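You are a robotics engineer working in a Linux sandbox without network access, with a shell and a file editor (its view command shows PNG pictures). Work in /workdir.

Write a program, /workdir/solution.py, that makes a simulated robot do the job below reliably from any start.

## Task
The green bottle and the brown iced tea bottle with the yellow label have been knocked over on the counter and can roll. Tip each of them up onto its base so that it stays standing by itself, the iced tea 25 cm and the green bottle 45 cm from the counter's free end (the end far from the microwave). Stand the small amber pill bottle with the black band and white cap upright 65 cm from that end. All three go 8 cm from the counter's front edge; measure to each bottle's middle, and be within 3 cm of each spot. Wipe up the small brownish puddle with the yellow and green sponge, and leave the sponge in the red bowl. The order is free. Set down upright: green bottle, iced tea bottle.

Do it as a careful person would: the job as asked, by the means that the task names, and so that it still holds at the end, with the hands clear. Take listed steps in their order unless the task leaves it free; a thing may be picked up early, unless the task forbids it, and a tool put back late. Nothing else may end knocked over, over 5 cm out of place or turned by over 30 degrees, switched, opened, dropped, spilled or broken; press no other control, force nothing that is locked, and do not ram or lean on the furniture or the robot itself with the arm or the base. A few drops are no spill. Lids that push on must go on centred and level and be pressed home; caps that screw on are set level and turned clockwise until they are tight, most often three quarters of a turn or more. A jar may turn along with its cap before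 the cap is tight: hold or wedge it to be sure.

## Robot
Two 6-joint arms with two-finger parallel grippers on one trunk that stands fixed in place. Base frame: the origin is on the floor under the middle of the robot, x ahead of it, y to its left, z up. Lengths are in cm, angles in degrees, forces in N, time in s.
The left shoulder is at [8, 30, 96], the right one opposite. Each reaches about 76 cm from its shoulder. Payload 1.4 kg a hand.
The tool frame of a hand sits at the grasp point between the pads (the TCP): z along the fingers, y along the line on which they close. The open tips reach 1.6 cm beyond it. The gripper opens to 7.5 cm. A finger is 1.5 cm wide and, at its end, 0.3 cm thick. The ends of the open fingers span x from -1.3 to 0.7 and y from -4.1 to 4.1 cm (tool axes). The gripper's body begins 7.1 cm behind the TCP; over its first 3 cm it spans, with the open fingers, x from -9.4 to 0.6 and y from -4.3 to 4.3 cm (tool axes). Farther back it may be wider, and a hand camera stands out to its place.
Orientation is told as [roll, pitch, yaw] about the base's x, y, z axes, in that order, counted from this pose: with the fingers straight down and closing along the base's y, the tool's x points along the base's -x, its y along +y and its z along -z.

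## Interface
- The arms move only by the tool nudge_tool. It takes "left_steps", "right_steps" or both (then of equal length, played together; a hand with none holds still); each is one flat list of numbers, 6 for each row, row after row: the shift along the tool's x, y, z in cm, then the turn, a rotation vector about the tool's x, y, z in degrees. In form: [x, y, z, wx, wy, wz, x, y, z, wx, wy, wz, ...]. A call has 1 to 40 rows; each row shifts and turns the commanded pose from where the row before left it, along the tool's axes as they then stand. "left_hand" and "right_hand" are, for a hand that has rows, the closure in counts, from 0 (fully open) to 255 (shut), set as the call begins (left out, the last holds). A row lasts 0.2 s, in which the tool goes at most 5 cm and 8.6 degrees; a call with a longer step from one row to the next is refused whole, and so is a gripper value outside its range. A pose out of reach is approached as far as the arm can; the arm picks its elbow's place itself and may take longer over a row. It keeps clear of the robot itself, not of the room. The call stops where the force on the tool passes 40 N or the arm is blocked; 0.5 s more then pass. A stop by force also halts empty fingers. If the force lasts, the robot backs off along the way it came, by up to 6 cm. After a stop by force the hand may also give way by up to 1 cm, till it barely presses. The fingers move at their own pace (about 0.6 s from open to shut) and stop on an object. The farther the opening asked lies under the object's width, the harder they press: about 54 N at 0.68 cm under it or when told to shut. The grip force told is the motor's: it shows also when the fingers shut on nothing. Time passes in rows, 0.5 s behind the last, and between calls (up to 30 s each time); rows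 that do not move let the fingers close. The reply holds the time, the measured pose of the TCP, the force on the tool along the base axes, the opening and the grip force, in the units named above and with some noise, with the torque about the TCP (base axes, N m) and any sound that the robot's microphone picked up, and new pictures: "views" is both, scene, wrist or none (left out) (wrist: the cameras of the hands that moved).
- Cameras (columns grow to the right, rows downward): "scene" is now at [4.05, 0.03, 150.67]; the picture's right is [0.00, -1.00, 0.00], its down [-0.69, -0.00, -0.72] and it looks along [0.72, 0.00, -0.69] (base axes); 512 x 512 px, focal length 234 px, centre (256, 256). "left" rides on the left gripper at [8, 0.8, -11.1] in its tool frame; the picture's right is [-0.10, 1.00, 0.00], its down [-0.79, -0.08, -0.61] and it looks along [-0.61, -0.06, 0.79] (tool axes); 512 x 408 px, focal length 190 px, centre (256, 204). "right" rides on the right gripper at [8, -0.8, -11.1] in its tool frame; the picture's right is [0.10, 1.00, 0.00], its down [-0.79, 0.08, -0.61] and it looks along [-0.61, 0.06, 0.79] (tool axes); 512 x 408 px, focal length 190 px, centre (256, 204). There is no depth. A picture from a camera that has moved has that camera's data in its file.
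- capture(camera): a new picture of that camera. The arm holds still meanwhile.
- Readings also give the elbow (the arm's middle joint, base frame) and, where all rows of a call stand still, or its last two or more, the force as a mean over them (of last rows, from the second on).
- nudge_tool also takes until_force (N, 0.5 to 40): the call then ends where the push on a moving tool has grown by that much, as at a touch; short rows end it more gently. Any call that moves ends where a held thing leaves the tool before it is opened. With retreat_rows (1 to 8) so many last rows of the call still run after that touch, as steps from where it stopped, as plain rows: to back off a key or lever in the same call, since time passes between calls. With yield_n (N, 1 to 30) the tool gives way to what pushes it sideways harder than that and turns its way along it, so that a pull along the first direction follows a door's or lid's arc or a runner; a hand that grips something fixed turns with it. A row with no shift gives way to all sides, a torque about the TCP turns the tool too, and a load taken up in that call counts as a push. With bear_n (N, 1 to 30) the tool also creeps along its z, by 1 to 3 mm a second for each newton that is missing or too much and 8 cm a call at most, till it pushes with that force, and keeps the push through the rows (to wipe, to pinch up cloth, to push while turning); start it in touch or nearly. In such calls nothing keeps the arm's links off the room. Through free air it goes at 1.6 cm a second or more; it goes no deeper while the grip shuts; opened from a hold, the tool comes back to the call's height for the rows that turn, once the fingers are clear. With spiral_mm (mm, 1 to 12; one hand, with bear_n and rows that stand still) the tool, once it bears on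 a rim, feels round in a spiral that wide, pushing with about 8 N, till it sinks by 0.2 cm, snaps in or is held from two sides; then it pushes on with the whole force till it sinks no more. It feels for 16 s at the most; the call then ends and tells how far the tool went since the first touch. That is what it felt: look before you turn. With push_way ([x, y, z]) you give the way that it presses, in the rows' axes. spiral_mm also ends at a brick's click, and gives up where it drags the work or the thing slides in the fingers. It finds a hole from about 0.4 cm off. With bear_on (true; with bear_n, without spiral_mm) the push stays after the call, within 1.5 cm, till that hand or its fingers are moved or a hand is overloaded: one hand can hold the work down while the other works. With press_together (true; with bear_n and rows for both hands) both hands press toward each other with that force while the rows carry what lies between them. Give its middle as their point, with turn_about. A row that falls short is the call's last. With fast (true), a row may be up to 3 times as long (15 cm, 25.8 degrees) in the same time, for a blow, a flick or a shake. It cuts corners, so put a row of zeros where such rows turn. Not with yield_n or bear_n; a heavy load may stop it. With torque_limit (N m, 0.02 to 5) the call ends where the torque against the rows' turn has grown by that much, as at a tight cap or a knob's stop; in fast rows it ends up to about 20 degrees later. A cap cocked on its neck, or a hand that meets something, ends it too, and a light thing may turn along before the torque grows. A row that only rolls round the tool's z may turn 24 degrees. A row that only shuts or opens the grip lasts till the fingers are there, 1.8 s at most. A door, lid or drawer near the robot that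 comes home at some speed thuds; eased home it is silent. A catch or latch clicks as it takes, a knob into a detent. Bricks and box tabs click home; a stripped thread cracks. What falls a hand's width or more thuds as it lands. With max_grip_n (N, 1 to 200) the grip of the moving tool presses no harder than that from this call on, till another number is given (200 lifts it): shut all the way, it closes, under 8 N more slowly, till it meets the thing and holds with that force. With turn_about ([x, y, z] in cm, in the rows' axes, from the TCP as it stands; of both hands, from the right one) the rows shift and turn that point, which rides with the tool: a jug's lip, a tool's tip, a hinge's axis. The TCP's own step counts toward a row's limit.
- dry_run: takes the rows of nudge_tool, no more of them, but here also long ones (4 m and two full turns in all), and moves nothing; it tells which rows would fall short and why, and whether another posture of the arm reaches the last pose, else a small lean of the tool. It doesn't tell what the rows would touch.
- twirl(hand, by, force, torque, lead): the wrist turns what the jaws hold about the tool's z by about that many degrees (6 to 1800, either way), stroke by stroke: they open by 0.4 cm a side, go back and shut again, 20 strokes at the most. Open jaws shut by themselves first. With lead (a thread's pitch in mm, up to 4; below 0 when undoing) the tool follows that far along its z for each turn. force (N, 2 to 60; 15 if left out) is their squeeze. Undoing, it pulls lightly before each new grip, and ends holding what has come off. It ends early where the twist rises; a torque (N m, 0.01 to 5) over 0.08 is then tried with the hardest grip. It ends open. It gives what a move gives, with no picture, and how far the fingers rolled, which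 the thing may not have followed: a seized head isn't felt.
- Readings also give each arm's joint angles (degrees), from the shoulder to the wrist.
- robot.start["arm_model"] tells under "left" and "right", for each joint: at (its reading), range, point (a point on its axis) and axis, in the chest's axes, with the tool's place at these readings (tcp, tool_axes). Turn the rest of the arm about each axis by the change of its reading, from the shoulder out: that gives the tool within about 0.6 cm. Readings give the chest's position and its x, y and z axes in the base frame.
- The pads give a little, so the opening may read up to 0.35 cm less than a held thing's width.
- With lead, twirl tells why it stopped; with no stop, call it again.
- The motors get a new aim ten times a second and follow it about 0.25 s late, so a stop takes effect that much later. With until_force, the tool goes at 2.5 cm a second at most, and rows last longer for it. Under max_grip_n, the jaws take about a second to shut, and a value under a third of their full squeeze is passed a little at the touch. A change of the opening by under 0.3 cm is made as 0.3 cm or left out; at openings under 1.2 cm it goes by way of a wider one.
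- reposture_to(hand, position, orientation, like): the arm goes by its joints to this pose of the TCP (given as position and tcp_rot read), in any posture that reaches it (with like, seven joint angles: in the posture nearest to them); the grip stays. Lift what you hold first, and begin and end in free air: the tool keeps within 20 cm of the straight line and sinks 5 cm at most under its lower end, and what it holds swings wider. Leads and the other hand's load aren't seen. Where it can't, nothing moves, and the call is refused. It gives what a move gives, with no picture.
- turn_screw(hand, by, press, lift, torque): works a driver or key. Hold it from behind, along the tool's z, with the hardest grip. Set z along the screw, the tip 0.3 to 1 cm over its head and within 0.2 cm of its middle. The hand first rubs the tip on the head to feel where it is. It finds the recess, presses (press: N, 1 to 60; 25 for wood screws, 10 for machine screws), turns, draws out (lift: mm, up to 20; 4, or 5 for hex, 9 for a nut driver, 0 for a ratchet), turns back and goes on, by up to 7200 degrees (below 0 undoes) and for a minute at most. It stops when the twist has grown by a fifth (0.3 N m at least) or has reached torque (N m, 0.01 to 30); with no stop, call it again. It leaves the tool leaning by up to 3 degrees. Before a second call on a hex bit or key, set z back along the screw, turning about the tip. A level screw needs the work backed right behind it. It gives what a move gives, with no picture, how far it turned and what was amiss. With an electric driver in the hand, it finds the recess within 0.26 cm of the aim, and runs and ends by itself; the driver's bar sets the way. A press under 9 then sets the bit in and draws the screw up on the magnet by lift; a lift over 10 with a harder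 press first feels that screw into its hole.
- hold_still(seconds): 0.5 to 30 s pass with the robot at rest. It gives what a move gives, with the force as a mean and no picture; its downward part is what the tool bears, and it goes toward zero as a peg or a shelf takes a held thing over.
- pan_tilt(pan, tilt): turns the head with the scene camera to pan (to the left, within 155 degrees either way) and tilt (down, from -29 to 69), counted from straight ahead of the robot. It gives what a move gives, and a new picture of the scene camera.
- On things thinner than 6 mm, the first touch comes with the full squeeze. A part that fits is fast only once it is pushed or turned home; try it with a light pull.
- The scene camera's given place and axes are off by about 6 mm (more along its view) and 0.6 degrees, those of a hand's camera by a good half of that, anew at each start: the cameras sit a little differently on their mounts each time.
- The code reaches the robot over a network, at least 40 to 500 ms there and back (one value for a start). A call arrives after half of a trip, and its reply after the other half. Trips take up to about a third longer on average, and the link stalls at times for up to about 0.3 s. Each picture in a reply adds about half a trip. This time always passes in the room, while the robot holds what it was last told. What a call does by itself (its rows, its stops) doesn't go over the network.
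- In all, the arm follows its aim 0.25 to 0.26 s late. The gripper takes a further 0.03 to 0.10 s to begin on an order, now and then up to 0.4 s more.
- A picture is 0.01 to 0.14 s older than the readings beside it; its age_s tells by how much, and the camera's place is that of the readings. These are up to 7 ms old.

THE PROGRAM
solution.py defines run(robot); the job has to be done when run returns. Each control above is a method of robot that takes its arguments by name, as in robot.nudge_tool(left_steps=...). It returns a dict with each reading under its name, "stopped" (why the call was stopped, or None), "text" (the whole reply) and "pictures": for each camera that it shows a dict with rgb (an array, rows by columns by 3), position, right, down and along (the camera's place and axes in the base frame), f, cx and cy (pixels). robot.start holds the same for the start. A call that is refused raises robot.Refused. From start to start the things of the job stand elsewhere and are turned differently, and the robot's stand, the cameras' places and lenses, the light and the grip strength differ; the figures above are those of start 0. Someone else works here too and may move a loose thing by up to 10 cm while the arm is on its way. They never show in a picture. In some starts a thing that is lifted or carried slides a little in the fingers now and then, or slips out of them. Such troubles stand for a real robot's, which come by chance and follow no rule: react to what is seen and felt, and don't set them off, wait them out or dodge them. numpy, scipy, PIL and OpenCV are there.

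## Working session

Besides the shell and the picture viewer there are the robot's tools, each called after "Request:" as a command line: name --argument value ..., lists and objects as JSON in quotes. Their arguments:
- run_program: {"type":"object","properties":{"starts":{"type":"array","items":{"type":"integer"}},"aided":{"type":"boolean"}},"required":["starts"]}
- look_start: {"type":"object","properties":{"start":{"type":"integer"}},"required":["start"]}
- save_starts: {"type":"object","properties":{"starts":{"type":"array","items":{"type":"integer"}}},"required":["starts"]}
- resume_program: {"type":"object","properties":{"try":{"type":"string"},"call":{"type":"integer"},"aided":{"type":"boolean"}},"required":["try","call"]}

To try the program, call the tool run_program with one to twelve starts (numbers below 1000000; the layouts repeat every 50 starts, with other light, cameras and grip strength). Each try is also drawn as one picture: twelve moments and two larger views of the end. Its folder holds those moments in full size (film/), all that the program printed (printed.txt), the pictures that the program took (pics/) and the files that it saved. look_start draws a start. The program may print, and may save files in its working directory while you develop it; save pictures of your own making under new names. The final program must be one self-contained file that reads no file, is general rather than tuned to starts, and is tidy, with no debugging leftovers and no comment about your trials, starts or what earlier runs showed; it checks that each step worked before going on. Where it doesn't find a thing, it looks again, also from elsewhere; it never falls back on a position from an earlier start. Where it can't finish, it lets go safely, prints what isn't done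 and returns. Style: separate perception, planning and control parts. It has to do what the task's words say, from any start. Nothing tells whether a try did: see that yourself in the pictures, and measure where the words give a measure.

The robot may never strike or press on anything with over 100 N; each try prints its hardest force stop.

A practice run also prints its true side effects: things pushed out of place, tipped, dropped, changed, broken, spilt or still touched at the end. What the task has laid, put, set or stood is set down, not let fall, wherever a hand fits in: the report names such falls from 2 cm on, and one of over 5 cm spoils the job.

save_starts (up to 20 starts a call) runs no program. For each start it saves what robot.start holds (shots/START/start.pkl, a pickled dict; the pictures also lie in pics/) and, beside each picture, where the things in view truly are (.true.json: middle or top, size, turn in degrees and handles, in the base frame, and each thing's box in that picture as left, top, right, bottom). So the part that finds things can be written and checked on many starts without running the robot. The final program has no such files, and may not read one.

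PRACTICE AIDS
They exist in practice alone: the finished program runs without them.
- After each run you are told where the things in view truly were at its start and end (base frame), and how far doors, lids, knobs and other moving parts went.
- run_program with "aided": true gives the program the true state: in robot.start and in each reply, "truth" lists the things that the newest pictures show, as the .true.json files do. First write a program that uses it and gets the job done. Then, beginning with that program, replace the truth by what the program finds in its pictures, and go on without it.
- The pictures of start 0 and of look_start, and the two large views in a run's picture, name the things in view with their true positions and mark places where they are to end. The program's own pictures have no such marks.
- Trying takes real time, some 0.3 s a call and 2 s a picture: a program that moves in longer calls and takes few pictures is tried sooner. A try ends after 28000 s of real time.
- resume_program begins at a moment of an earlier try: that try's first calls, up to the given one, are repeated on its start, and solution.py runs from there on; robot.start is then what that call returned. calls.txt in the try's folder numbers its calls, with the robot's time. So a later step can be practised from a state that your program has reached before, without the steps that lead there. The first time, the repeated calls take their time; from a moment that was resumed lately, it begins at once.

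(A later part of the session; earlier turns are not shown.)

```bash
cd /workdir; mkdir -p dev view; cat > dev/montage.py <<'E'
import pickle,sys,cv2,numpy as np
ss=[int(a) for a in sys.argv[2:]]
ims=[]
for s in ss:
    d=pickle.load(open(f'shots/{s}/start.pkl','rb'))
    im=d['pictures']['scene']['rgb'][150:400].copy()
    im=cv2.resize(im,None,fx=1.9,fy=1.9,interpolation=cv2.INTER_CUBIC)
    cv2.putText(im,str(s),(5,25),0,1,(255,0,0),2)
    ims.append(im)
rows=[np.hstack(ims[i:i+2]) for i in range(0,len(ims),2)]
cv2.imwrite(sys.argv[1],np.vstack(rows)[...,::-1])
E
python3 dev/montage.py view/m0.png 0 1 2 3 4 5; python3 dev/montage.py view/m1.png 6 7 8 9 10 11;  python3 dev/montage.py view/m2.png 12 13 14 15 16 17
python3 -c "
import json,pickle
for s in range(20):
    t=json.load(open(f'shots/{s}/pics/000_scene.true.json'))['things']
    d=pickle.load(open(f'shots/{s}/start.pkl','rb'))
    print('---',s,d['left_position'],d['right_position'],d['head pan, tilt'],d['pictures']['scene']['position'],d['pictures']['scene']['f'], d['chest position'])
    for x in t:
        print('   ',{k:v for k,v in x.items() if k not in('box','handles','moves','axis','now','shut_open','foot_top_z')})
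"
```

```text
--- 0 [30.94, 30.05, 103.29] [23.54, -46.18, 103.42] [0.2, 43.8] [4.0500e+00 3.0000e-02 1.5067e+02] 234.2 [-0.0, -0.01, 96.0]
    {'name': 'pill bottle', 'centre': [57.5, 25.0, 98.6], 'size': [4.7, 4.7, 12.1], 'yaw': 0.0, 'tilt': 0}
    {'name': 'counter top', 'top': [68.5, 17.0, 92.5], 'size': [67.0, 130.0], 'yaw': 0.0}
    {'name': 'green bottle', 'centre': [54.7, -3.4, 95.2], 'size': [5.4, 5.4, 14.9], 'yaw': -88.0, 'tilt': 90}
    {'name': 'iced tea bottle', 'centre': [44.2, -22.1, 95.8], 'size': [6.6, 6.6, 20.3], 'yaw': -87.0, 'tilt': 90}
    {'name': 'sponge', 'centre': [46.7, 53.6, 94.1], 'corners': [[42.4, 56.8, 94.2], [42.1, 50.8, 92.8], [51.0, 50.4, 92.8], [51.3, 56.4, 92.8]], 'top_z': 95.7}
    {'name': 'red bowl', 'centre': [75.6, 17.1, 95.5], 'size': [14.1, 13.7, 5.9], 'yaw': -159.0, 'tilt': 0}
    {'name': 'pill bottle cap', 'centre': [57.5, 25.0, 104.4], 'size': [5.4, 5.4, 1.1], 'yaw': 0.0, 'tilt': 0}
    {'name': 'lid', 'centre': [34.5, -22.6, 95.8], 'size': [4.1, 4.1, 1.5], 'yaw': -87.0, 'tilt': 90}
    {'name': 'green bottle cap', 'centre': [47.6, -3.4, 95.2], 'size': [3.0, 3.0, 1.5], 'yaw': -88.0, 'tilt': 90}
    {'name': 'second counter drawer', 'centre': [55.3, 43.0, 77.3]}
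--- 1 [30.59, 29.85, 103.25] [23.62, -46.23, 103.41] [1.8, 42.1] [  4.18   0.28 150.93] 210.7 [-0.01, 0.01, 96.0]
    {'name': 'pill bottle', 'centre': [57.5, 25.0, 98.6], 'size': [4.7, 4.7, 12.1], 'yaw': 0.0, 'tilt': 0}
    {'name': 'counter top', 'top': [68.5, 17.0, 92.5], 'size': [67.0, 130.0], 'yaw': 0.0}
    {'name': 'green bottle', 'centre': [54.7, -3.4, 95.2], 'size': [5.4, 5.4, 14.9], 'yaw': -88.0, 'tilt': 90}
    {'name': 'iced tea bottle', 'centre': [44.2, -22.1, 95.8], 'size': [6.6, 6.6, 20.3], 'yaw': -87.0, 'tilt': 90}
    {'name': 'sponge', 'centre': [40.6, 46.6, 94.1], 'corners': [[41.3, 51.9, 92.8], [35.4, 45.2, 92.8], [39.9, 41.3, 92.8], [45.8, 48.0, 94.2]], 'top_z': 95.7}
    {'name': 'red bowl', 'centre': [78.4, 27.1, 95.5], 'size': [14.1, 13.7, 5.9], 'yaw': 109.0, 'tilt': 0}
    {'name': 'pill bottle cap', 'centre': [57.5, 25.0, 104.4], 'size': [5.4, 5.4, 1.1], 'yaw': 0.0, 'tilt': 0}
    {'name': 'lid', 'centre': [34.5, -22.6, 95.8], 'size': [4.1, 4.1, 1.5], 'yaw': -87.0, 'tilt': 90}
    {'name': 'green bottle cap', 'centre': [47.6, -3.4, 95.2], 'size': [3.0, 3.0, 1.5], 'yaw': -88.0, 'tilt': 90}
    {'name': 'second counter drawer', 'centre': [55.3, 43.0, 77.3]}
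--- 2 [30.49, 30.14, 103.31] [23.63, -46.3, 103.46] [6.9, 45.6] [  3.83   1.02 150.41] 215.1 [0.0, 0.01, 95.99]
    {'name': 'pill bottle', 'centre': [57.5, 35.0, 98.6], 'size': [4.7, 4.7, 12.1], 'yaw': 0.0, 'tilt': 0}
    {'name': 'counter top', 'top': [68.5, 27.0, 92.5], 'size': [67.0, 130.0], 'yaw': 0.0}
    {'name': 'green bottle', 'centre': [54.7, 6.6, 95.2], 'size': [5.4, 5.4, 14.9], 'yaw': -88.0, 'tilt': 90}
    {'name': 'iced tea bottle', 'centre': [44.2, -12.1, 95.8], 'size': [6.6, 6.6, 20.3], 'yaw': -87.0, 'tilt': 90}
    {'name': 'sponge', 'centre': [48.7, 59.3, 94.1], 'corners': [[46.9, 64.4, 92.8], [44.7, 55.7, 92.8], [50.5, 54.2, 92.8], [52.7, 62.9, 94.2]], 'top_z': 95.7}
    {'name': 'red bowl', 'centre': [74.4, 35.8, 95.5], 'size': [14.1, 13.7, 5.9], 'yaw': 125.0, 'tilt': 0}
    {'name': 'pill bottle cap', 'centre': [57.5, 35.0, 104.4], 'size': [5.4, 5.4, 1.1], 'yaw': 0.0, 'tilt': 0}
    {'name': 'green bottle cap', 'centre': [47.6, 6.6, 95.2], 'size': [3.0, 3.0, 1.5], 'yaw': -88.0, 'tilt': 90}
    {'name': 'lid', 'centre': [34.5, -12.6, 95.8], 'size': [4.1, 4.1, 1.5], 'yaw': -87.0, 'tilt': 90}
    {'name': 'second counter drawer', 'centre': [55.3, 53.0, 77.3]}
--- 3 [30.33, 29.98, 103.23] [23.68, -46.32, 103.48] [7.9, 38.4] [  4.38   1.26 151.5 ] 207.7 [0.0, 0.03, 96.01]
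    {'name': 'pill bottle', 'centre': [57.5, 35.0, 98.6], 'size': [4.7, 4.7, 12.1], 'yaw': 0.0, 'tilt': 0}
    {'name': 'counter top', 'top': [68.5, 27.0, 92.5], 'size': [67.0, 130.0], 'yaw': 0.0}
    {'name': 'green bottle', 'centre': [54.7, 6.6, 95.2], 'size': [5.4, 5.4, 14.9], 'yaw': -88.0, 'tilt': 90}
    {'name': 'iced tea bottle', 'centre': [44.2, -12.1, 95.8], 'size': [6.6, 6.6, 20.3], 'yaw': -87.0, 'tilt': 90}
    {'name': 'sponge', 'centre': [38.3, 58.4, 94.1], 'corners': [[37.6, 63.8, 92.8], [33.6, 55.8, 94.2], [39.0, 53.0, 92.8], [43.0, 61.1, 92.8]], 'top_z': 95.7}
    {'name': 'red bowl', 'centre': [78.8, 40.6, 95.5], 'size': [14.1, 13.7, 5.9], 'yaw': 156.0, 'tilt': 0}
    {'name': 'pill bottle cap', 'centre': [57.5, 35.0, 104.4], 'size': [5.4, 5.4, 1.1], 'yaw': 0.0, 'tilt': 0}
    {'name': 'green bottle cap', 'centre': [47.6, 6.6, 95.2], 'size': [3.0, 3.0, 1.5], 'yaw': -88.0, 'tilt': 90}
    {'name': 'lid', 'centre': [34.5, -12.6, 95.8], 'size': [4.1, 4.1, 1.5], 'yaw': -87.0, 'tilt': 90}
    {'name': 'second counter drawer', 'centre': [55.3, 53.0, 77.3]}
--- 4 [30.28, 29.96, 103.32] [23.72, -46.38, 103.5] [-12.1, 38.6] [  4.25  -1.9  151.48] 218.5 [0.01, -0.0, 95.99]
    {'name': 'pill bottle', 'centre': [52.5, 10.0, 98.6], 'size': [4.7, 4.7, 12.1], 'yaw': 0.0, 'tilt': 0}
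    {'name': 'counter top', 'top': [63.5, 2.0, 92.5], 'size': [67.0, 130.0], 'yaw': 0.0}
    {'name': 'green bottle', 'centre': [49.7, -18.4, 95.2], 'size': [5.4, 5.4, 14.9], 'yaw': -88.0, 'tilt': 90}
    {'name': 'iced tea bottle', 'centre': [39.2, -37.1, 95.8], 'size': [6.6, 6.6, 20.3], 'yaw': -87.0, 'tilt': 90}
    {'name': 'sponge', 'centre': [39.9, 9.2, 94.1], 'corners': [[38.4, 14.4, 92.8], [35.7, 5.8, 94.2], [41.4, 4.0, 92.8], [44.1, 12.6, 92.8]], 'top_z': 95.7}
    {'name': 'red bowl', 'centre': [71.7, -0.4, 95.5], 'size': [14.1, 13.7, 5.9], 'yaw': -163.0, 'tilt': 0}
    {'name': 'lid', 'centre': [29.5, -37.6, 95.8], 'size': [4.1, 4.1, 1.5], 'yaw': -87.0, 'tilt': 90}
    {'name': 'pill bottle cap', 'centre': [52.5, 10.0, 104.4], 'size': [5.4, 5.4, 1.1], 'yaw': 0.0, 'tilt': 0}
    {'name': 'second counter drawer', 'centre': [50.3, 28.0, 77.3]}
    {'name': 'green bottle cap', 'centre': [42.6, -18.4, 95.2], 'size': [3.0, 3.0, 1.5], 'yaw': -88.0, 'tilt': 90}
    {'name': 'top counter drawer', 'centre': [50.3, -32.0, 77.3]}
--- 5 [30.55, 29.97, 103.32] [23.65, -46.27, 103.43] [-2.2, 38.3] [  4.47  -0.36 151.52] 258.2 [-0.01, -0.02, 96.01]
    {'name': 'pill bottle', 'centre': [57.5, 25.0, 98.6], 'size': [4.7, 4.7, 12.1], 'yaw': 0.0, 'tilt': 0}
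    {'name': 'counter top', 'top': [68.5, 17.0, 92.5], 'size': [67.0, 130.0], 'yaw': 0.0}
    {'name': 'green bottle', 'centre': [54.7, -3.4, 95.2], 'size': [5.4, 5.4, 14.9], 'yaw': -88.0, 'tilt': 90}
    {'name': 'iced tea bottle', 'centre': [44.2, -22.1, 95.8], 'size': [6.6, 6.6, 20.3], 'yaw': -87.0, 'tilt': 90}
    {'name': 'sponge', 'centre': [41.1, 37.6, 94.1], 'corners': [[38.4, 42.3, 94.2], [37.8, 33.3, 95.4], [43.8, 32.9, 92.8], [44.4, 41.9, 92.8]], 'top_z': 95.7}
    {'name': 'red bowl', 'centre': [79.9, 18.6, 95.5], 'size': [14.1, 13.7, 5.9], 'yaw': -54.0, 'tilt': 0}
    {'name': 'lid', 'centre': [34.5, -22.6, 95.8], 'size': [4.1, 4.1, 1.5], 'yaw': -87.0, 'tilt': 90}
    {'name': 'pill bottle cap', 'centre': [57.5, 25.0, 104.4], 'size': [5.4, 5.4, 1.1], 'yaw': 0.0, 'tilt': 0}
    {'name': 'second counter drawer', 'centre': [55.3, 43.0, 77.3]}
    {'name': 'green bottle cap', 'centre': [47.6, -3.4, 95.2], 'size': [3.0, 3.0, 1.5], 'yaw': -88.0, 'tilt': 90}
--- 6 [31.33, 30.16, 103.31] [23.67, -46.3, 103.45] [2.6, 45.0] [  3.94   0.39 150.48] 264.3 [-0.01, -0.0, 96.0]
    {'name': 'pill bottle', 'centre': [57.5, 35.0, 98.6], 'size': [4.7, 4.7, 12.1], 'yaw': 0.0, 'tilt': 0}
    {'name': 'counter top', 'top': [68.5, 27.0, 92.5], 'size': [67.0, 130.0], 'yaw': 0.0}
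    {'name': 'green bottle', 'centre': [54.7, 6.6, 95.2], 'size': [5.4, 5.4, 14.9], 'yaw': -88.0, 'tilt': 90}
    {'name': 'iced tea bottle', 'centre': [44.2, -12.1, 95.8], 'size': [6.6, 6.6, 20.3], 'yaw': -87.0, 'tilt': 90}
    {'name': 'sponge', 'centre': [47.6, 37.5, 94.1], 'corners': [[45.3, 42.4, 95.4], [42.2, 37.3, 92.8], [49.9, 32.6, 92.8], [53.0, 37.8, 94.2]], 'top_z': 95.7}
    {'name': 'red bowl', 'centre': [75.9, 43.8, 95.5], 'size': [14.1, 13.7, 5.9], 'yaw': 107.0, 'tilt': 0}
    {'name': 'pill bottle cap', 'centre': [57.5, 35.0, 104.4], 'size': [5.4, 5.4, 1.1], 'yaw': 0.0, 'tilt': 0}
    {'name': 'green bottle cap', 'centre': [47.6, 6.6, 95.2], 'size': [3.0, 3.0, 1.5], 'yaw': -88.0, 'tilt': 90}
    {'name': 'lid', 'centre': [34.5, -12.6, 95.8], 'size': [4.1, 4.1, 1.5], 'yaw': -87.0, 'tilt': 90}
    {'name': 'second counter drawer', 'centre': [55.3, 53.0, 77.3]}
--- 7 [30.55, 30.24, 103.3] [23.74, -46.35, 103.47] [-7.2, 38.3] [  4.4   -1.14 151.52] 250.6 [0.0, 0.0, 96.0]
    {'name': 'pill bottle', 'centre': [57.5, 20.0, 98.6], 'size': [4.7, 4.7, 12.1], 'yaw': 0.0, 'tilt': 0}
    {'name': 'counter top', 'top': [68.5, 12.0, 92.5], 'size': [67.0, 130.0], 'yaw': 0.0}
    {'name': 'green bottle', 'centre': [54.7, -8.4, 95.2], 'size': [5.4, 5.4, 14.9], 'yaw': -88.0, 'tilt': 90}
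    {'name': 'iced tea bottle', 'centre': [44.2, -27.1, 95.8], 'size': [6.6, 6.6, 20.3], 'yaw': -87.0, 'tilt': 90}
    {'name': 'sponge', 'centre': [42.1, 29.7, 94.1], 'corners': [[45.5, 33.9, 94.2], [36.9, 31.3, 95.4], [38.7, 25.5, 92.8], [47.3, 28.1, 92.8]], 'top_z': 95.7}
    {'name': 'red bowl', 'centre': [71.2, 11.3, 95.5], 'size': [14.1, 13.7, 5.9], 'yaw': -15.0, 'tilt': 0}
    {'name': 'lid', 'centre': [34.5, -27.6, 95.8], 'size': [4.1, 4.1, 1.5], 'yaw': -87.0, 'tilt': 90}
    {'name': 'pill bottle cap', 'centre': [57.5, 20.0, 104.4], 'size': [5.4, 5.4, 1.1], 'yaw': 0.0, 'tilt': 0}
    {'name': 'second counter drawer', 'centre': [55.3, 38.0, 77.3]}
    {'name': 'green bottle cap', 'centre': [47.6, -8.4, 95.2], 'size': [3.0, 3.0, 1.5], 'yaw': -88.0, 'tilt': 90}
--- 8 [30.43, 30.15, 103.32] [23.67, -46.27, 103.46] [3.8, 45.7] [  3.87   0.56 150.39] 263.4 [-0.0, 0.01, 95.98]
    {'name': 'pill bottle', 'centre': [52.5, 30.0, 98.6], 'size': [4.7, 4.7, 12.1], 'yaw': 0.0, 'tilt': 0}
    {'name': 'counter top', 'top': [63.5, 22.0, 92.5], 'size': [67.0, 130.0], 'yaw': 0.0}
    {'name': 'green bottle', 'centre': [49.7, 1.6, 95.2], 'size': [5.4, 5.4, 14.9], 'yaw': -88.0, 'tilt': 90}
    {'name': 'iced tea bottle', 'centre': [39.2, -17.1, 95.8], 'size': [6.6, 6.6, 20.3], 'yaw': -87.0, 'tilt': 90}
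    {'name': 'sponge', 'centre': [33.4, 46.1, 94.1], 'corners': [[35.8, 50.9, 94.2], [28.0, 46.5, 95.4], [31.0, 41.3, 92.8], [38.8, 45.7, 92.8]], 'top_z': 95.7}
    {'name': 'red bowl', 'centre': [72.1, 28.3, 95.5], 'size': [14.1, 13.7, 5.9], 'yaw': 51.0, 'tilt': 0}
    {'name': 'pill bottle cap', 'centre': [52.5, 30.0, 104.4], 'size': [5.4, 5.4, 1.1], 'yaw': 0.0, 'tilt': 0}
    {'name': 'lid', 'centre': [29.5, -17.6, 95.8], 'size': [4.1, 4.1, 1.5], 'yaw': -87.0, 'tilt': 90}
    {'name': 'green bottle cap', 'centre': [42.6, 1.6, 95.2], 'size': [3.0, 3.0, 1.5], 'yaw': -88.0, 'tilt': 90}
    {'name': 'second counter drawer', 'centre': [50.3, 48.0, 77.3]}
--- 9 [30.54, 30.04, 103.3] [23.67, -46.29, 103.45] [4.4, 44.2] [  3.99   0.66 150.61] 196.4 [-0.0, -0.0, 96.0]
    {'name': 'pill bottle', 'centre': [57.5, 25.0, 98.6], 'size': [4.7, 4.7, 12.1], 'yaw': 0.0, 'tilt': 0}
    {'name': 'counter top', 'top': [68.5, 17.0, 92.5], 'size': [67.0, 130.0], 'yaw': 0.0}
    {'name': 'green bottle', 'centre': [54.7, -3.4, 95.2], 'size': [5.4, 5.4, 14.9], 'yaw': -88.0, 'tilt': 90}
    {'name': 'iced tea bottle', 'centre': [44.2, -22.1, 95.8], 'size': [6.6, 6.6, 20.3], 'yaw': -87.0, 'tilt': 90}
    {'name': 'sponge', 'centre': [39.7, 49.0, 94.1], 'corners': [[36.1, 53.0, 92.8], [34.6, 47.2, 92.8], [43.3, 45.0, 94.2], [44.8, 50.8, 92.8]], 'top_z': 95.7}
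    {'name': 'red bowl', 'centre': [73.5, 19.8, 95.5], 'size': [14.1, 13.7, 5.9], 'yaw': -136.0, 'tilt': 0}
    {'name': 'lid', 'centre': [34.5, -22.6, 95.8], 'size': [4.1, 4.1, 1.5], 'yaw': -87.0, 'tilt': 90}
    {'name': 'pill bottle cap', 'centre': [57.5, 25.0, 104.4], 'size': [5.4, 5.4, 1.1], 'yaw': 0.0, 'tilt': 0}
    {'name': 'green bottle cap', 'centre': [47.6, -3.4, 95.2], 'size': [3.0, 3.0, 1.5], 'yaw': -88.0, 'tilt': 90}
    {'name': 'second counter drawer', 'centre': [55.3, 43.0, 77.3]}
--- 10 [30.55, 30.01, 103.33] [23.65, -46.31, 103.48] [-3.6, 42.1] [  4.17  -0.55 150.92] 195.2 [-0.01, -0.01, 96.0]
    {'name': 'pill bottle', 'centre': [57.5, 25.0, 98.6], 'size': [4.7, 4.7, 12.1], 'yaw': 0.0, 'tilt': 0}
    {'name': 'counter top', 'top': [68.5, 17.0, 92.5], 'size': [67.0, 130.0], 'yaw': 0.0}
    {'name': 'green bottle', 'centre': [54.7, -3.4, 95.2], 'size': [5.4, 5.4, 14.9], 'yaw': -88.0, 'tilt': 90}
    {'name': 'iced tea bottle', 'centre': [44.2, -22.1, 95.8], 'size': [6.6, 6.6, 20.3], 'yaw': -87.0, 'tilt': 90}
    {'name': 'sponge', 'centre': [41.9, 34.7, 94.1], 'corners': [[42.9, 40.0, 92.8], [37.4, 37.7, 94.2], [40.9, 29.4, 95.4], [46.4, 31.7, 92.8]], 'top_z': 95.7}
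    {'name': 'red bowl', 'centre': [70.4, 13.3, 95.5], 'size': [14.1, 13.7, 5.9], 'yaw': -105.0, 'tilt': 0}
    {'name': 'lid', 'centre': [34.5, -22.6, 95.8], 'size': [4.1, 4.1, 1.5], 'yaw': -87.0, 'tilt': 90}
    {'name': 'pill bottle cap', 'centre': [57.5, 25.0, 104.4], 'size': [5.4, 5.4, 1.1], 'yaw': 0.0, 'tilt': 0}
    {'name': 'second counter drawer', 'centre': [55.3, 43.0, 77.3]}
    {'name': 'green bottle cap', 'centre': [47.6, -3.4, 95.2], 'size': [3.0, 3.0, 1.5], 'yaw': -88.0, 'tilt': 90}
--- 11 [30.32, 30.22, 103.32] [23.68, -46.33, 103.49] [-0.9, 38.8] [ 4.4300e+00 -1.4000e-01  1.5144e+02] 221.1 [0.0, -0.0, 95.99]
    {'name': 'pill bottle', 'centre': [57.5, 20.0, 98.6], 'size': [4.7, 4.7, 12.1], 'yaw': 0.0, 'tilt': 0}
    {'name': 'counter top', 'top': [68.5, 12.0, 92.5], 'size': [67.0, 130.0], 'yaw': 0.0}
    {'name': 'green bottle', 'centre': [54.7, -8.4, 95.2], 'size': [5.4, 5.4, 14.9], 'yaw': -88.0, 'tilt': 90}
    {'name': 'iced tea bottle', 'centre': [44.2, -27.1, 95.8], 'size': [6.6, 6.6, 20.3], 'yaw': -87.0, 'tilt': 90}
    {'name': 'sponge', 'centre': [37.3, 44.5, 94.1], 'corners': [[41.2, 48.3, 94.2], [32.3, 46.6, 95.4], [33.4, 40.7, 94.2], [42.3, 42.4, 92.8]], 'top_z': 95.7}
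    {'name': 'red bowl', 'centre': [70.3, 18.2, 95.5], 'size': [14.1, 13.7, 5.9], 'yaw': 18.0, 'tilt': 0}
    {'name': 'lid', 'centre': [34.5, -27.6, 95.8], 'size': [4.1, 4.1, 1.5], 'yaw': -87.0, 'tilt': 90}
    {'name': 'pill bottle cap', 'centre': [57.5, 20.0, 104.4], 'size': [5.4, 5.4, 1.1], 'yaw': 0.0, 'tilt': 0}
    {'name': 'second counter drawer', 'centre': [55.3, 38.0, 77.3]}
    {'name': 'green bottle cap', 'centre': [47.6, -8.4, 95.2], 'size': [3.0, 3.0, 1.5], 'yaw': -88.0, 'tilt': 90}
--- 12 [30.56, 29.91, 103.34] [23.65, -46.28, 103.45] [0.1, 41.0] [4.280e+00 1.000e-02 1.511e+02] 243.5 [-0.01, 0.02, 95.99]
    {'name': 'pill bottle', 'centre': [57.5, 25.0, 98.6], 'size': [4.7, 4.7, 12.1], 'yaw': 0.0, 'tilt': 0}
    {'name': 'counter top', 'top': [68.5, 17.0, 92.5], 'size': [67.0, 130.0], 'yaw': 0.0}
    {'name': 'green bottle', 'centre': [54.7, -3.4, 95.2], 'size': [5.4, 5.4, 14.9], 'yaw': -88.0, 'tilt': 90}
    {'name': 'iced tea bottle', 'centre': [44.2, -22.1, 95.8], 'size': [6.6, 6.6, 20.3], 'yaw': -87.0, 'tilt': 90}
    {'name': 'sponge', 'centre': [44.4, 44.0, 94.1], 'corners': [[41.4, 48.5, 94.2], [39.1, 43.0, 92.8], [47.4, 39.5, 92.8], [49.7, 45.0, 92.8]], 'top_z': 95.7}
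    {'name': 'red bowl', 'centre': [71.6, 12.5, 95.5], 'size': [14.1, 13.7, 5.9], 'yaw': 3.0, 'tilt': 0}
    {'name': 'lid', 'centre': [34.5, -22.6, 95.8], 'size': [4.1, 4.1, 1.5], 'yaw': -87.0, 'tilt': 90}
    {'name': 'pill bottle cap', 'centre': [57.5, 25.0, 104.4], 'size': [5.4, 5.4, 1.1], 'yaw': 0.0, 'tilt': 0}
    {'name': 'second counter drawer', 'centre': [55.3, 43.0, 77.3]}
    {'name': 'green bottle cap', 'centre': [47.6, -3.4, 95.2], 'size': [3.0, 3.0, 1.5], 'yaw': -88.0, 'tilt': 90}
--- 13 [23.61, 46.33, 103.47] [38.02, -40.97, 88.5] [17.4, 45.0] [  3.56   2.56 150.49] 257.7 [0.0, -0.0, 95.98]
    {'name': 'pill bottle', 'centre': [52.5, 50.0, 98.6], 'size': [4.7, 4.7, 12.1], 'yaw': 0.0, 'tilt': 0}
    {'name': 'counter top', 'top': [63.5, 42.0, 92.5], 'size': [67.0, 130.0], 'yaw': 0.0}
    {'name': 'green bottle', 'centre': [49.7, 21.6, 95.2], 'size': [5.4, 5.4, 14.9], 'yaw': -88.0, 'tilt': 90}
    {'name': 'iced tea bottle', 'centre': [39.2, 2.9, 95.8], 'size': [6.6, 6.6, 20.3], 'yaw': -87.0, 'tilt': 90}
    {'name': 'sponge', 'centre': [34.1, 53.4, 94.1], 'corners': [[30.2, 57.2, 92.8], [29.2, 51.3, 94.2], [38.0, 49.6, 95.4], [39.0, 55.5, 94.2]], 'top_z': 95.7}
    {'name': 'red bowl', 'centre': [73.0, 45.0, 95.5], 'size': [14.1, 13.7, 5.9], 'yaw': -131.0, 'tilt': 0}
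    {'name': 'pill bottle cap', 'centre': [52.5, 50.0, 104.4], 'size': [5.4, 5.4, 1.1], 'yaw': 0.0, 'tilt': 0}
    {'name': 'green bottle cap', 'centre': [42.6, 21.6, 95.2], 'size': [3.0, 3.0, 1.5], 'yaw': -88.0, 'tilt': 90}
    {'name': 'second counter drawer', 'centre': [50.3, 68.0, 77.3]}
    {'name': 'lid', 'centre': [29.5, 2.4, 95.8], 'size': [4.1, 4.1, 1.5], 'yaw': -87.0, 'tilt': 90}
--- 14 [23.7, 46.28, 103.43] [23.56, -45.98, 103.49] [0.5, 43.7] [4.0600e+00 8.0000e-02 1.5068e+02] 190.9 [-0.01, -0.0, 96.01]
    {'name': 'pill bottle', 'centre': [57.5, 25.0, 98.6], 'size': [4.7, 4.7, 12.1], 'yaw': 0.0, 'tilt': 0}
    {'name': 'counter top', 'top': [68.5, 17.0, 92.5], 'size': [67.0, 130.0], 'yaw': 0.0}
    {'name': 'green bottle', 'centre': [54.7, -3.4, 95.2], 'size': [5.4, 5.4, 14.9], 'yaw': -88.0, 'tilt': 90}
    {'name': 'iced tea bottle', 'centre': [44.2, -22.1, 95.8], 'size': [6.6, 6.6, 20.3], 'yaw': -87.0, 'tilt': 90}
    {'name': 'sponge', 'centre': [44.0, 42.7, 94.1], 'corners': [[45.4, 47.9, 94.2], [38.7, 42.0, 95.4], [42.6, 37.5, 92.8], [49.3, 43.4, 92.8]], 'top_z': 95.7}
    {'name': 'red bowl', 'centre': [77.0, 14.1, 95.5], 'size': [14.1, 13.7, 5.9], 'yaw': 132.0, 'tilt': 0}
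    {'name': 'lid', 'centre': [34.5, -22.6, 95.8], 'size': [4.1, 4.1, 1.5], 'yaw': -87.0, 'tilt': 90}
    {'name': 'pill bottle cap', 'centre': [57.5, 25.0, 104.4], 'size': [5.4, 5.4, 1.1], 'yaw': 0.0, 'tilt': 0}
    {'name': 'second counter drawer', 'centre': [55.3, 43.0, 77.3]}
--- 15 [30.68, 29.99, 103.24] [23.66, -46.22, 103.42] [2.3, 43.4] [  4.08   0.36 150.74] 196.2 [-0.0, 0.01, 96.0]
    {'name': 'pill bottle', 'centre': [57.5, 25.0, 98.6], 'size': [4.7, 4.7, 12.1], 'yaw': 0.0, 'tilt': 0}
    {'name': 'counter top', 'top': [68.5, 17.0, 92.5], 'size': [67.0, 130.0], 'yaw': 0.0}
    {'name': 'green bottle', 'centre': [54.7, -3.4, 95.2], 'size': [5.4, 5.4, 14.9], 'yaw': -88.0, 'tilt': 90}
    {'name': 'iced tea bottle', 'centre': [44.2, -22.1, 95.8], 'size': [6.6, 6.6, 20.3], 'yaw': -87.0, 'tilt': 90}
    {'name': 'sponge', 'centre': [40.3, 47.3, 94.1], 'corners': [[40.0, 52.7, 94.2], [35.2, 49.1, 92.8], [40.6, 41.9, 92.8], [45.4, 45.5, 92.8]], 'top_z': 95.7}
    {'name': 'red bowl', 'centre': [72.2, 23.9, 95.5], 'size': [14.1, 13.7, 5.9], 'yaw': 41.0, 'tilt': 0}
    {'name': 'pill bottle cap', 'centre': [57.5, 25.0, 104.4], 'size': [5.4, 5.4, 1.1], 'yaw': 0.0, 'tilt': 0}
    {'name': 'lid', 'centre': [34.5, -22.6, 95.8], 'size': [4.1, 4.1, 1.5], 'yaw': -87.0, 'tilt': 90}
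    {'name': 'second counter drawer', 'centre': [55.3, 43.0, 77.3]}
    {'name': 'green bottle cap', 'centre': [47.6, -3.4, 95.2], 'size': [3.0, 3.0, 1.5], 'yaw': -88.0, 'tilt': 90}
--- 16 [30.64, 30.21, 103.35] [23.68, -46.29, 103.44] [6.1, 49.4] [  3.49   0.87 149.84] 218.4 [0.01, 0.01, 95.98]
    {'name': 'pill bottle', 'centre': [52.5, 30.0, 98.6], 'size': [4.7, 4.7, 12.1], 'yaw': 0.0, 'tilt': 0}
    {'name': 'counter top', 'top': [63.5, 22.0, 92.5], 'size': [67.0, 130.0], 'yaw': 0.0}
    {'name': 'green bottle', 'centre': [49.7, 1.6, 95.2], 'size': [5.4, 5.4, 14.9], 'yaw': -88.0, 'tilt': 90}
    {'name': 'iced tea bottle', 'centre': [39.2, -17.1, 95.8], 'size': [6.6, 6.6, 20.3], 'yaw': -87.0, 'tilt': 90}
    {'name': 'sponge', 'centre': [36.5, 52.0, 94.1], 'corners': [[36.9, 57.4, 92.8], [31.4, 50.3, 92.8], [36.1, 46.6, 92.8], [41.6, 53.6, 94.2]], 'top_z': 95.7}
    {'name': 'red bowl', 'centre': [76.6, 35.1, 95.5], 'size': [14.1, 13.7, 5.9], 'yaw': -121.0, 'tilt': 0}
    {'name': 'pill bottle cap', 'centre': [52.5, 30.0, 104.4], 'size': [5.4, 5.4, 1.1], 'yaw': 0.0, 'tilt': 0}
    {'name': 'lid', 'centre': [29.5, -17.6, 95.8], 'size': [4.1, 4.1, 1.5], 'yaw': -87.0, 'tilt': 90}
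    {'name': 'green bottle cap', 'centre': [42.6, 1.6, 95.2], 'size': [3.0, 3.0, 1.5], 'yaw': -88.0, 'tilt': 90}
    {'name': 'second counter drawer', 'centre': [50.3, 48.0, 77.3]}
--- 17 [30.59, 29.93, 103.25] [23.66, -46.3, 103.47] [-13.5, 47.4] [  3.58  -1.96 150.06] 195.6 [-0.01, -0.0, 96.0]
    {'name': 'pill bottle', 'centre': [57.5, 15.0, 98.6], 'size': [4.7, 4.7, 12.1], 'yaw': 0.0, 'tilt': 0}
    {'name': 'counter top', 'top': [68.5, 7.0, 92.5], 'size': [67.0, 130.0], 'yaw': 0.0}
    {'name': 'green bottle', 'centre': [54.7, -13.4, 95.2], 'size': [5.4, 5.4, 14.9], 'yaw': -88.0, 'tilt': 90}
    {'name': 'iced tea bottle', 'centre': [44.2, -32.1, 95.8], 'size': [6.6, 6.6, 20.3], 'yaw': -87.0, 'tilt': 90}
    {'name': 'sponge', 'centre': [42.0, 20.4, 94.1], 'corners': [[42.1, 25.8, 92.8], [37.1, 22.6, 94.2], [41.9, 15.0, 95.4], [46.9, 18.2, 92.8]], 'top_z': 95.7}
    {'name': 'red bowl', 'centre': [76.8, 9.3, 95.5], 'size': [14.1, 13.7, 5.9], 'yaw': 19.0, 'tilt': 0}
    {'name': 'lid', 'centre': [34.5, -32.6, 95.8], 'size': [4.1, 4.1, 1.5], 'yaw': -87.0, 'tilt': 90}
    {'name': 'pill bottle cap', 'centre': [57.5, 15.0, 104.4], 'size': [5.4, 5.4, 1.1], 'yaw': 0.0, 'tilt': 0}
    {'name': 'second counter drawer', 'centre': [55.3, 33.0, 77.3]}
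    {'name': 'green bottle cap', 'centre': [47.6, -13.4, 95.2], 'size': [3.0, 3.0, 1.5], 'yaw': -88.0, 'tilt': 90}
--- 18 [30.67, 30.27, 103.33] [23.65, -46.29, 103.47] [-3.8, 44.5] [  3.97  -0.57 150.57] 206.4 [0.02, 0.01, 95.99]
    {'name': 'pill bottle', 'centre': [57.5, 20.0, 98.6], 'size': [4.7, 4.7, 12.1], 'yaw': 0.0, 'tilt': 0}
    {'name': 'counter top', 'top': [68.5, 12.0, 92.5], 'size': [67.0, 130.0], 'yaw': 0.0}
    {'name': 'green bottle', 'centre': [54.7, -8.4, 95.2], 'size': [5.4, 5.4, 14.9], 'yaw': -88.0, 'tilt': 90}
    {'name': 'iced tea bottle', 'centre': [44.2, -27.1, 95.8], 'size': [6.6, 6.6, 20.3], 'yaw': -87.0, 'tilt': 90}
    {'name': 'sponge', 'centre': [45.5, 36.5, 94.1], 'corners': [[45.3, 41.9, 94.2], [40.4, 38.3, 92.8], [45.8, 31.1, 92.8], [50.6, 34.7, 92.8]], 'top_z': 95.7}
    {'name': 'red bowl', 'centre': [75.5, 7.5, 95.5], 'size': [14.1, 13.7, 5.9], 'yaw': 81.0, 'tilt': 0}
    {'name': 'lid', 'centre': [34.5, -27.6, 95.8], 'size': [4.1, 4.1, 1.5], 'yaw': -87.0, 'tilt': 90}
    {'name': 'pill bottle cap', 'centre': [57.5, 20.0, 104.4], 'size': [5.4, 5.4, 1.1], 'yaw': 0.0, 'tilt': 0}
    {'name': 'second counter drawer', 'centre': [55.3, 38.0, 77.3]}
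    {'name': 'green bottle cap', 'centre': [47.6, -8.4, 95.2], 'size': [3.0, 3.0, 1.5], 'yaw': -88.0, 'tilt': 90}
--- 19 [30.37, 29.89, 103.26] [23.69, -46.37, 103.49] [4.8, 39.0] [  4.4    0.75 151.41] 211.5 [-0.01, 0.03, 96.01]
    {'name': 'pill bottle', 'centre': [57.5, 25.0, 98.6], 'size': [4.7, 4.7, 12.1], 'yaw': 0.0, 'tilt': 0}
    {'name': 'counter top', 'top': [68.5, 17.0, 92.5], 'size': [67.0, 130.0], 'yaw': 0.0}
    {'name': 'green bottle', 'centre': [54.7, -3.4, 95.2], 'size': [5.4, 5.4, 14.9], 'yaw': -88.0, 'tilt': 90}
    {'name': 'iced tea bottle', 'centre': [44.2, -22.1, 95.8], 'size': [6.6, 6.6, 20.3], 'yaw': -87.0, 'tilt': 90}
    {'name': 'sponge', 'centre': [37.7, 50.1, 94.1], 'corners': [[39.2, 55.3, 94.2], [33.5, 53.4, 92.8], [36.2, 44.9, 92.8], [41.9, 46.8, 92.8]], 'top_z': 95.7}
    {'name': 'red bowl', 'centre': [78.1, 21.7, 95.5], 'size': [14.1, 13.7, 5.9], 'yaw': 30.0, 'tilt': 0}
    {'name': 'lid', 'centre': [34.5, -22.6, 95.8], 'size': [4.1, 4.1, 1.5], 'yaw': -87.0, 'tilt': 90}
    {'name': 'pill bottle cap', 'centre': [57.5, 25.0, 104.4], 'size': [5.4, 5.4, 1.1], 'yaw': 0.0, 'tilt': 0}
    {'name': 'green bottle cap', 'centre': [47.6, -3.4, 95.2], 'size': [3.0, 3.0, 1.5], 'yaw': -88.0, 'tilt': 90}
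    {'name': 'second counter drawer', 'centre': [55.3, 43.0, 77.3]}
```

View /workdir/view/m0.png

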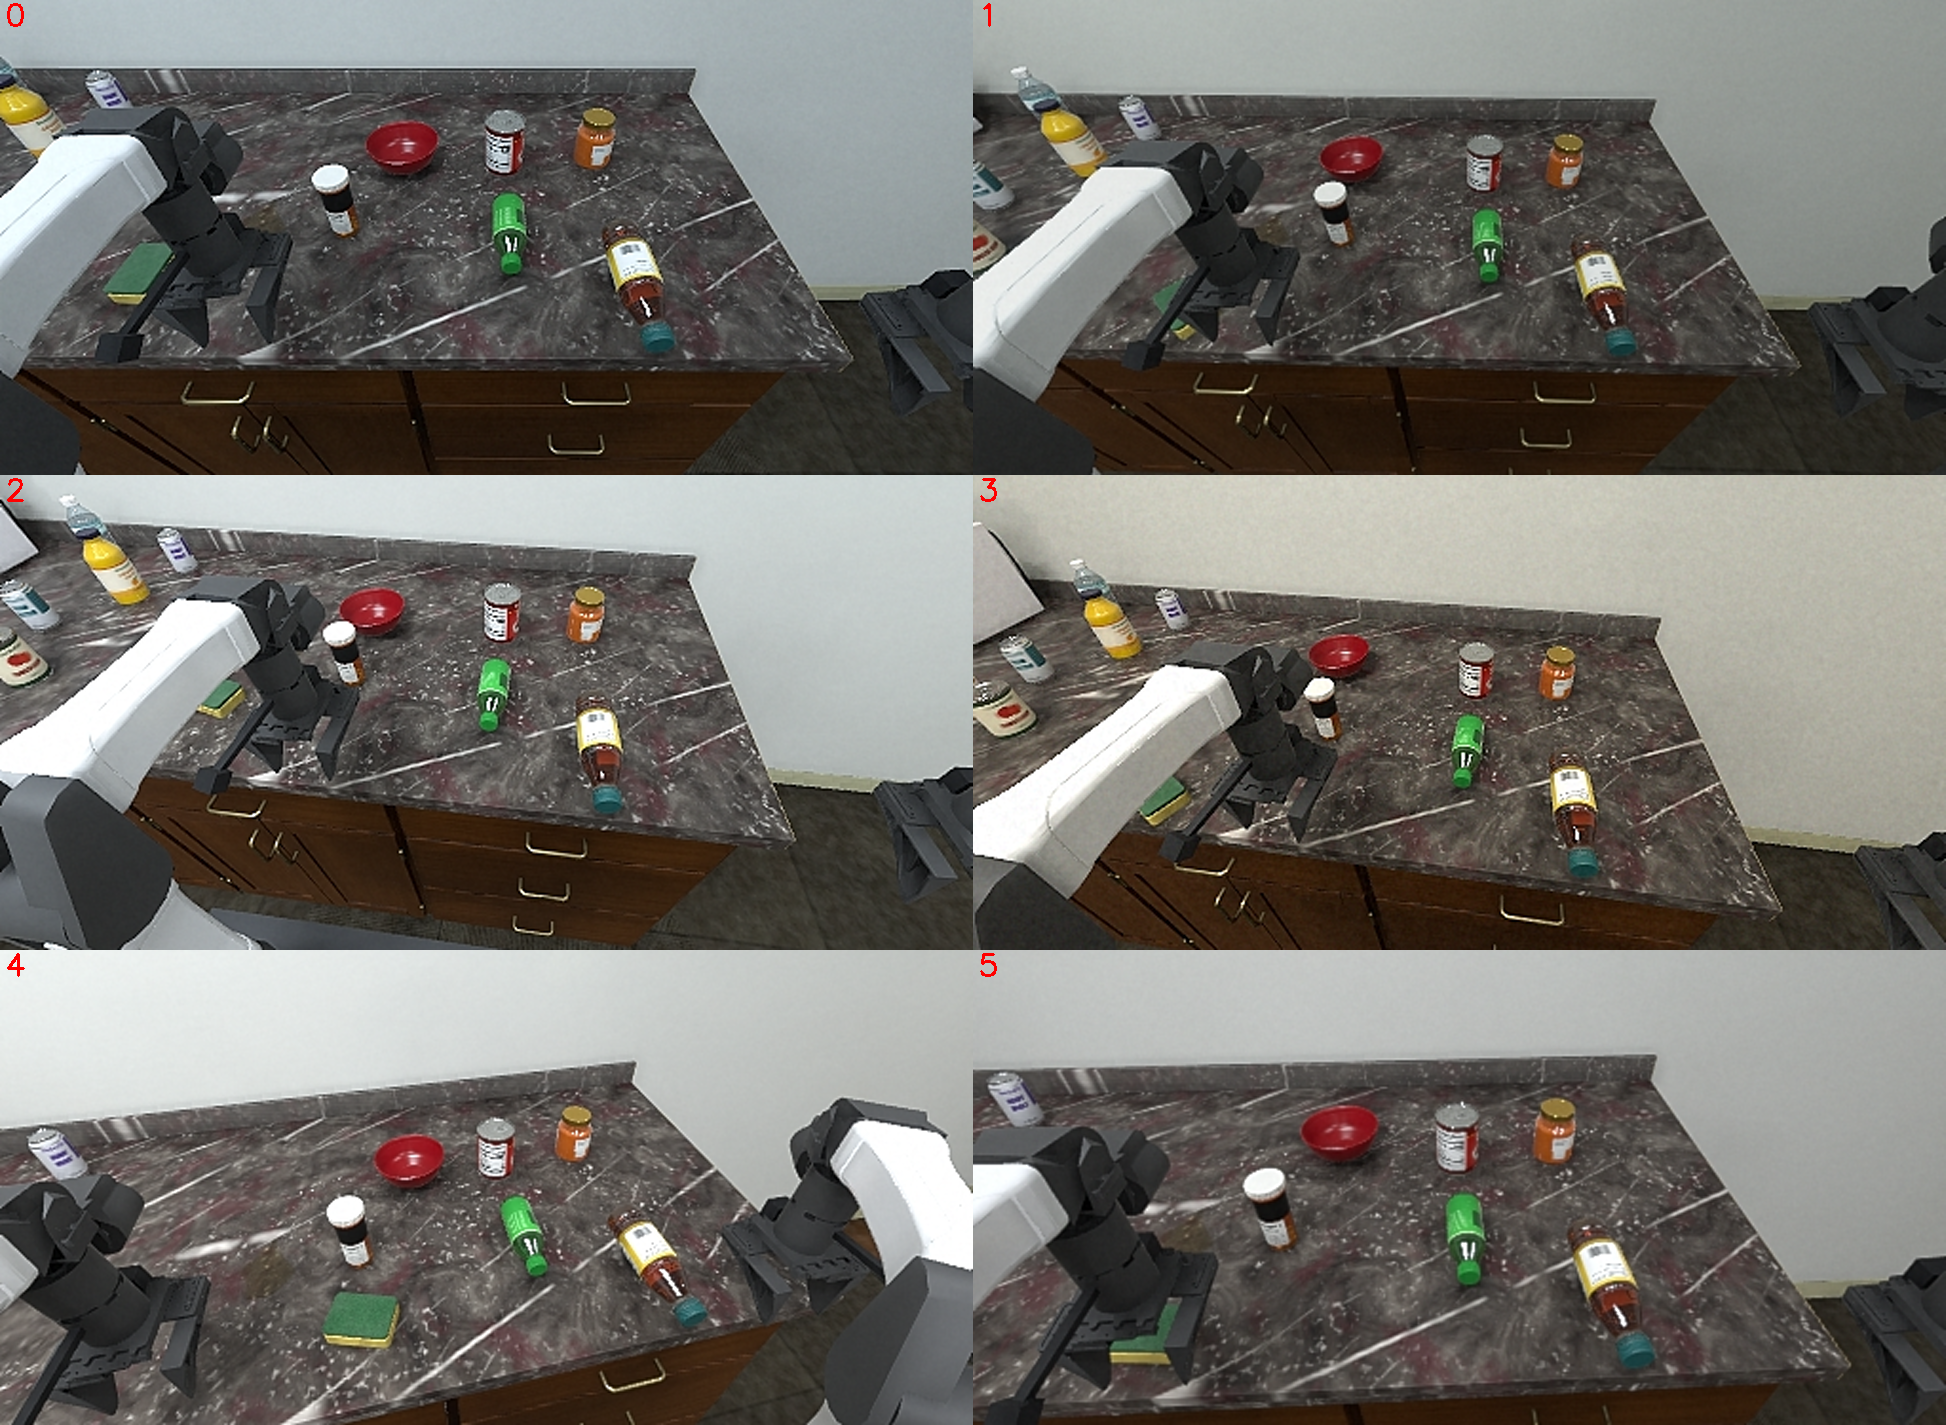

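Request:
save_starts --starts '[20,21,22,23,24,25,26,27,28,29,30,31,32,33,34,35,36,37,38,39]'

```text
shots/20: start.pkl, pics/000_scene.true.json, pics/000_right.true.json, pics/000_left.true.json
shots/21: start.pkl, pics/000_scene.true.json, pics/000_right.true.json, pics/000_left.true.json
shots/22: start.pkl, pics/000_scene.true.json, pics/000_right.true.json, pics/000_left.true.json
shots/23: start.pkl, pics/000_scene.true.json, pics/000_right.true.json, pics/000_left.true.json
shots/24: start.pkl, pics/000_scene.true.json, pics/000_right.true.json, pics/000_left.true.json
shots/25: start.pkl, pics/000_scene.true.json, pics/000_right.true.json, pics/000_left.true.json
shots/26: start.pkl, pics/000_scene.true.json, pics/000_right.true.json, pics/000_left.true.json
shots/27: start.pkl, pics/000_scene.true.json, pics/000_right.true.json, pics/000_left.true.json
shots/28: start.pkl, pics/000_scene.true.json, pics/000_right.true.json, pics/000_left.true.json
shots/29: start.pkl, pics/000_scene.true.json, pics/000_right.true.json, pics/000_left.true.json
shots/30: start.pkl, pics/000_scene.true.json, pics/000_right.true.json, pics/000_left.true.json
shots/31: start.pkl, pics/000_scene.true.json, pics/000_right.true.json, pics/000_left.true.json
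shots/32: start.pkl, pics/000_scene.true.json, pics/000_right.true.json, pics/000_left.true.json
shots/33: start.pkl, pics/000_scene.true.json, pics/000_right.true.json, pics/000_left.true.json
shots/34: start.pkl, pics/000_scene.true.json, pics/000_right.true.json, pics/000_left.true.json
shots/35: start.pkl, pics/000_scene.true.json, pics/000_right.true.json, pics/000_left.true.json
shots/36: start.pkl, pics/000_scene.true.json, pics/000_right.true.json, pics/000_left.true.json
shots/37: start.pkl, pics/000_scene.true.json, pics/000_right.true.json, pics/000_left.true.json
shots/38: start.pkl, pics/000_scene.true.json, pics/000_right.true.json, pics/000_left.true.json
shots/39: start.pkl, pics/000_scene.true.json, pics/000_right.true.json, pics/000_left.true.json
```

Request:
save_starts --starts '[40,41,42,43,44,45,46,47,48,49,50,51,104,113,1000]'

```text
shots/40: start.pkl, pics/000_scene.true.json, pics/000_right.true.json, pics/000_left.true.json
shots/41: start.pkl, pics/000_scene.true.json, pics/000_right.true.json, pics/000_left.true.json
shots/42: start.pkl, pics/000_scene.true.json, pics/000_right.true.json, pics/000_left.true.json
shots/43: start.pkl, pics/000_scene.true.json, pics/000_right.true.json, pics/000_left.true.json
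shots/44: start.pkl, pics/000_scene.true.json, pics/000_right.true.json, pics/000_left.true.json
shots/45: start.pkl, pics/000_scene.true.json, pics/000_right.true.json, pics/000_left.true.json
shots/46: start.pkl, pics/000_scene.true.json, pics/000_right.true.json, pics/000_left.true.json
shots/47: start.pkl, pics/000_scene.true.json, pics/000_right.true.json, pics/000_left.true.json
shots/48: start.pkl, pics/000_scene.true.json, pics/000_right.true.json, pics/000_left.true.json
shots/49: start.pkl, pics/000_scene.true.json, pics/000_right.true.json, pics/000_left.true.json
shots/50: start.pkl, pics/000_scene.true.json, pics/000_right.true.json, pics/000_left.true.json
shots/51: start.pkl, pics/000_scene.true.json, pics/000_right.true.json, pics/000_left.true.json
shots/104: start.pkl, pics/000_scene.true.json, pics/000_right.true.json, pics/000_left.true.json
shots/113: start.pkl, pics/000_scene.true.json, pics/000_right.true.json, pics/000_left.true.json
shots/1000: start.pkl, pics/000_scene.true.json, pics/000_right.true.json, pics/000_left.true.json
```

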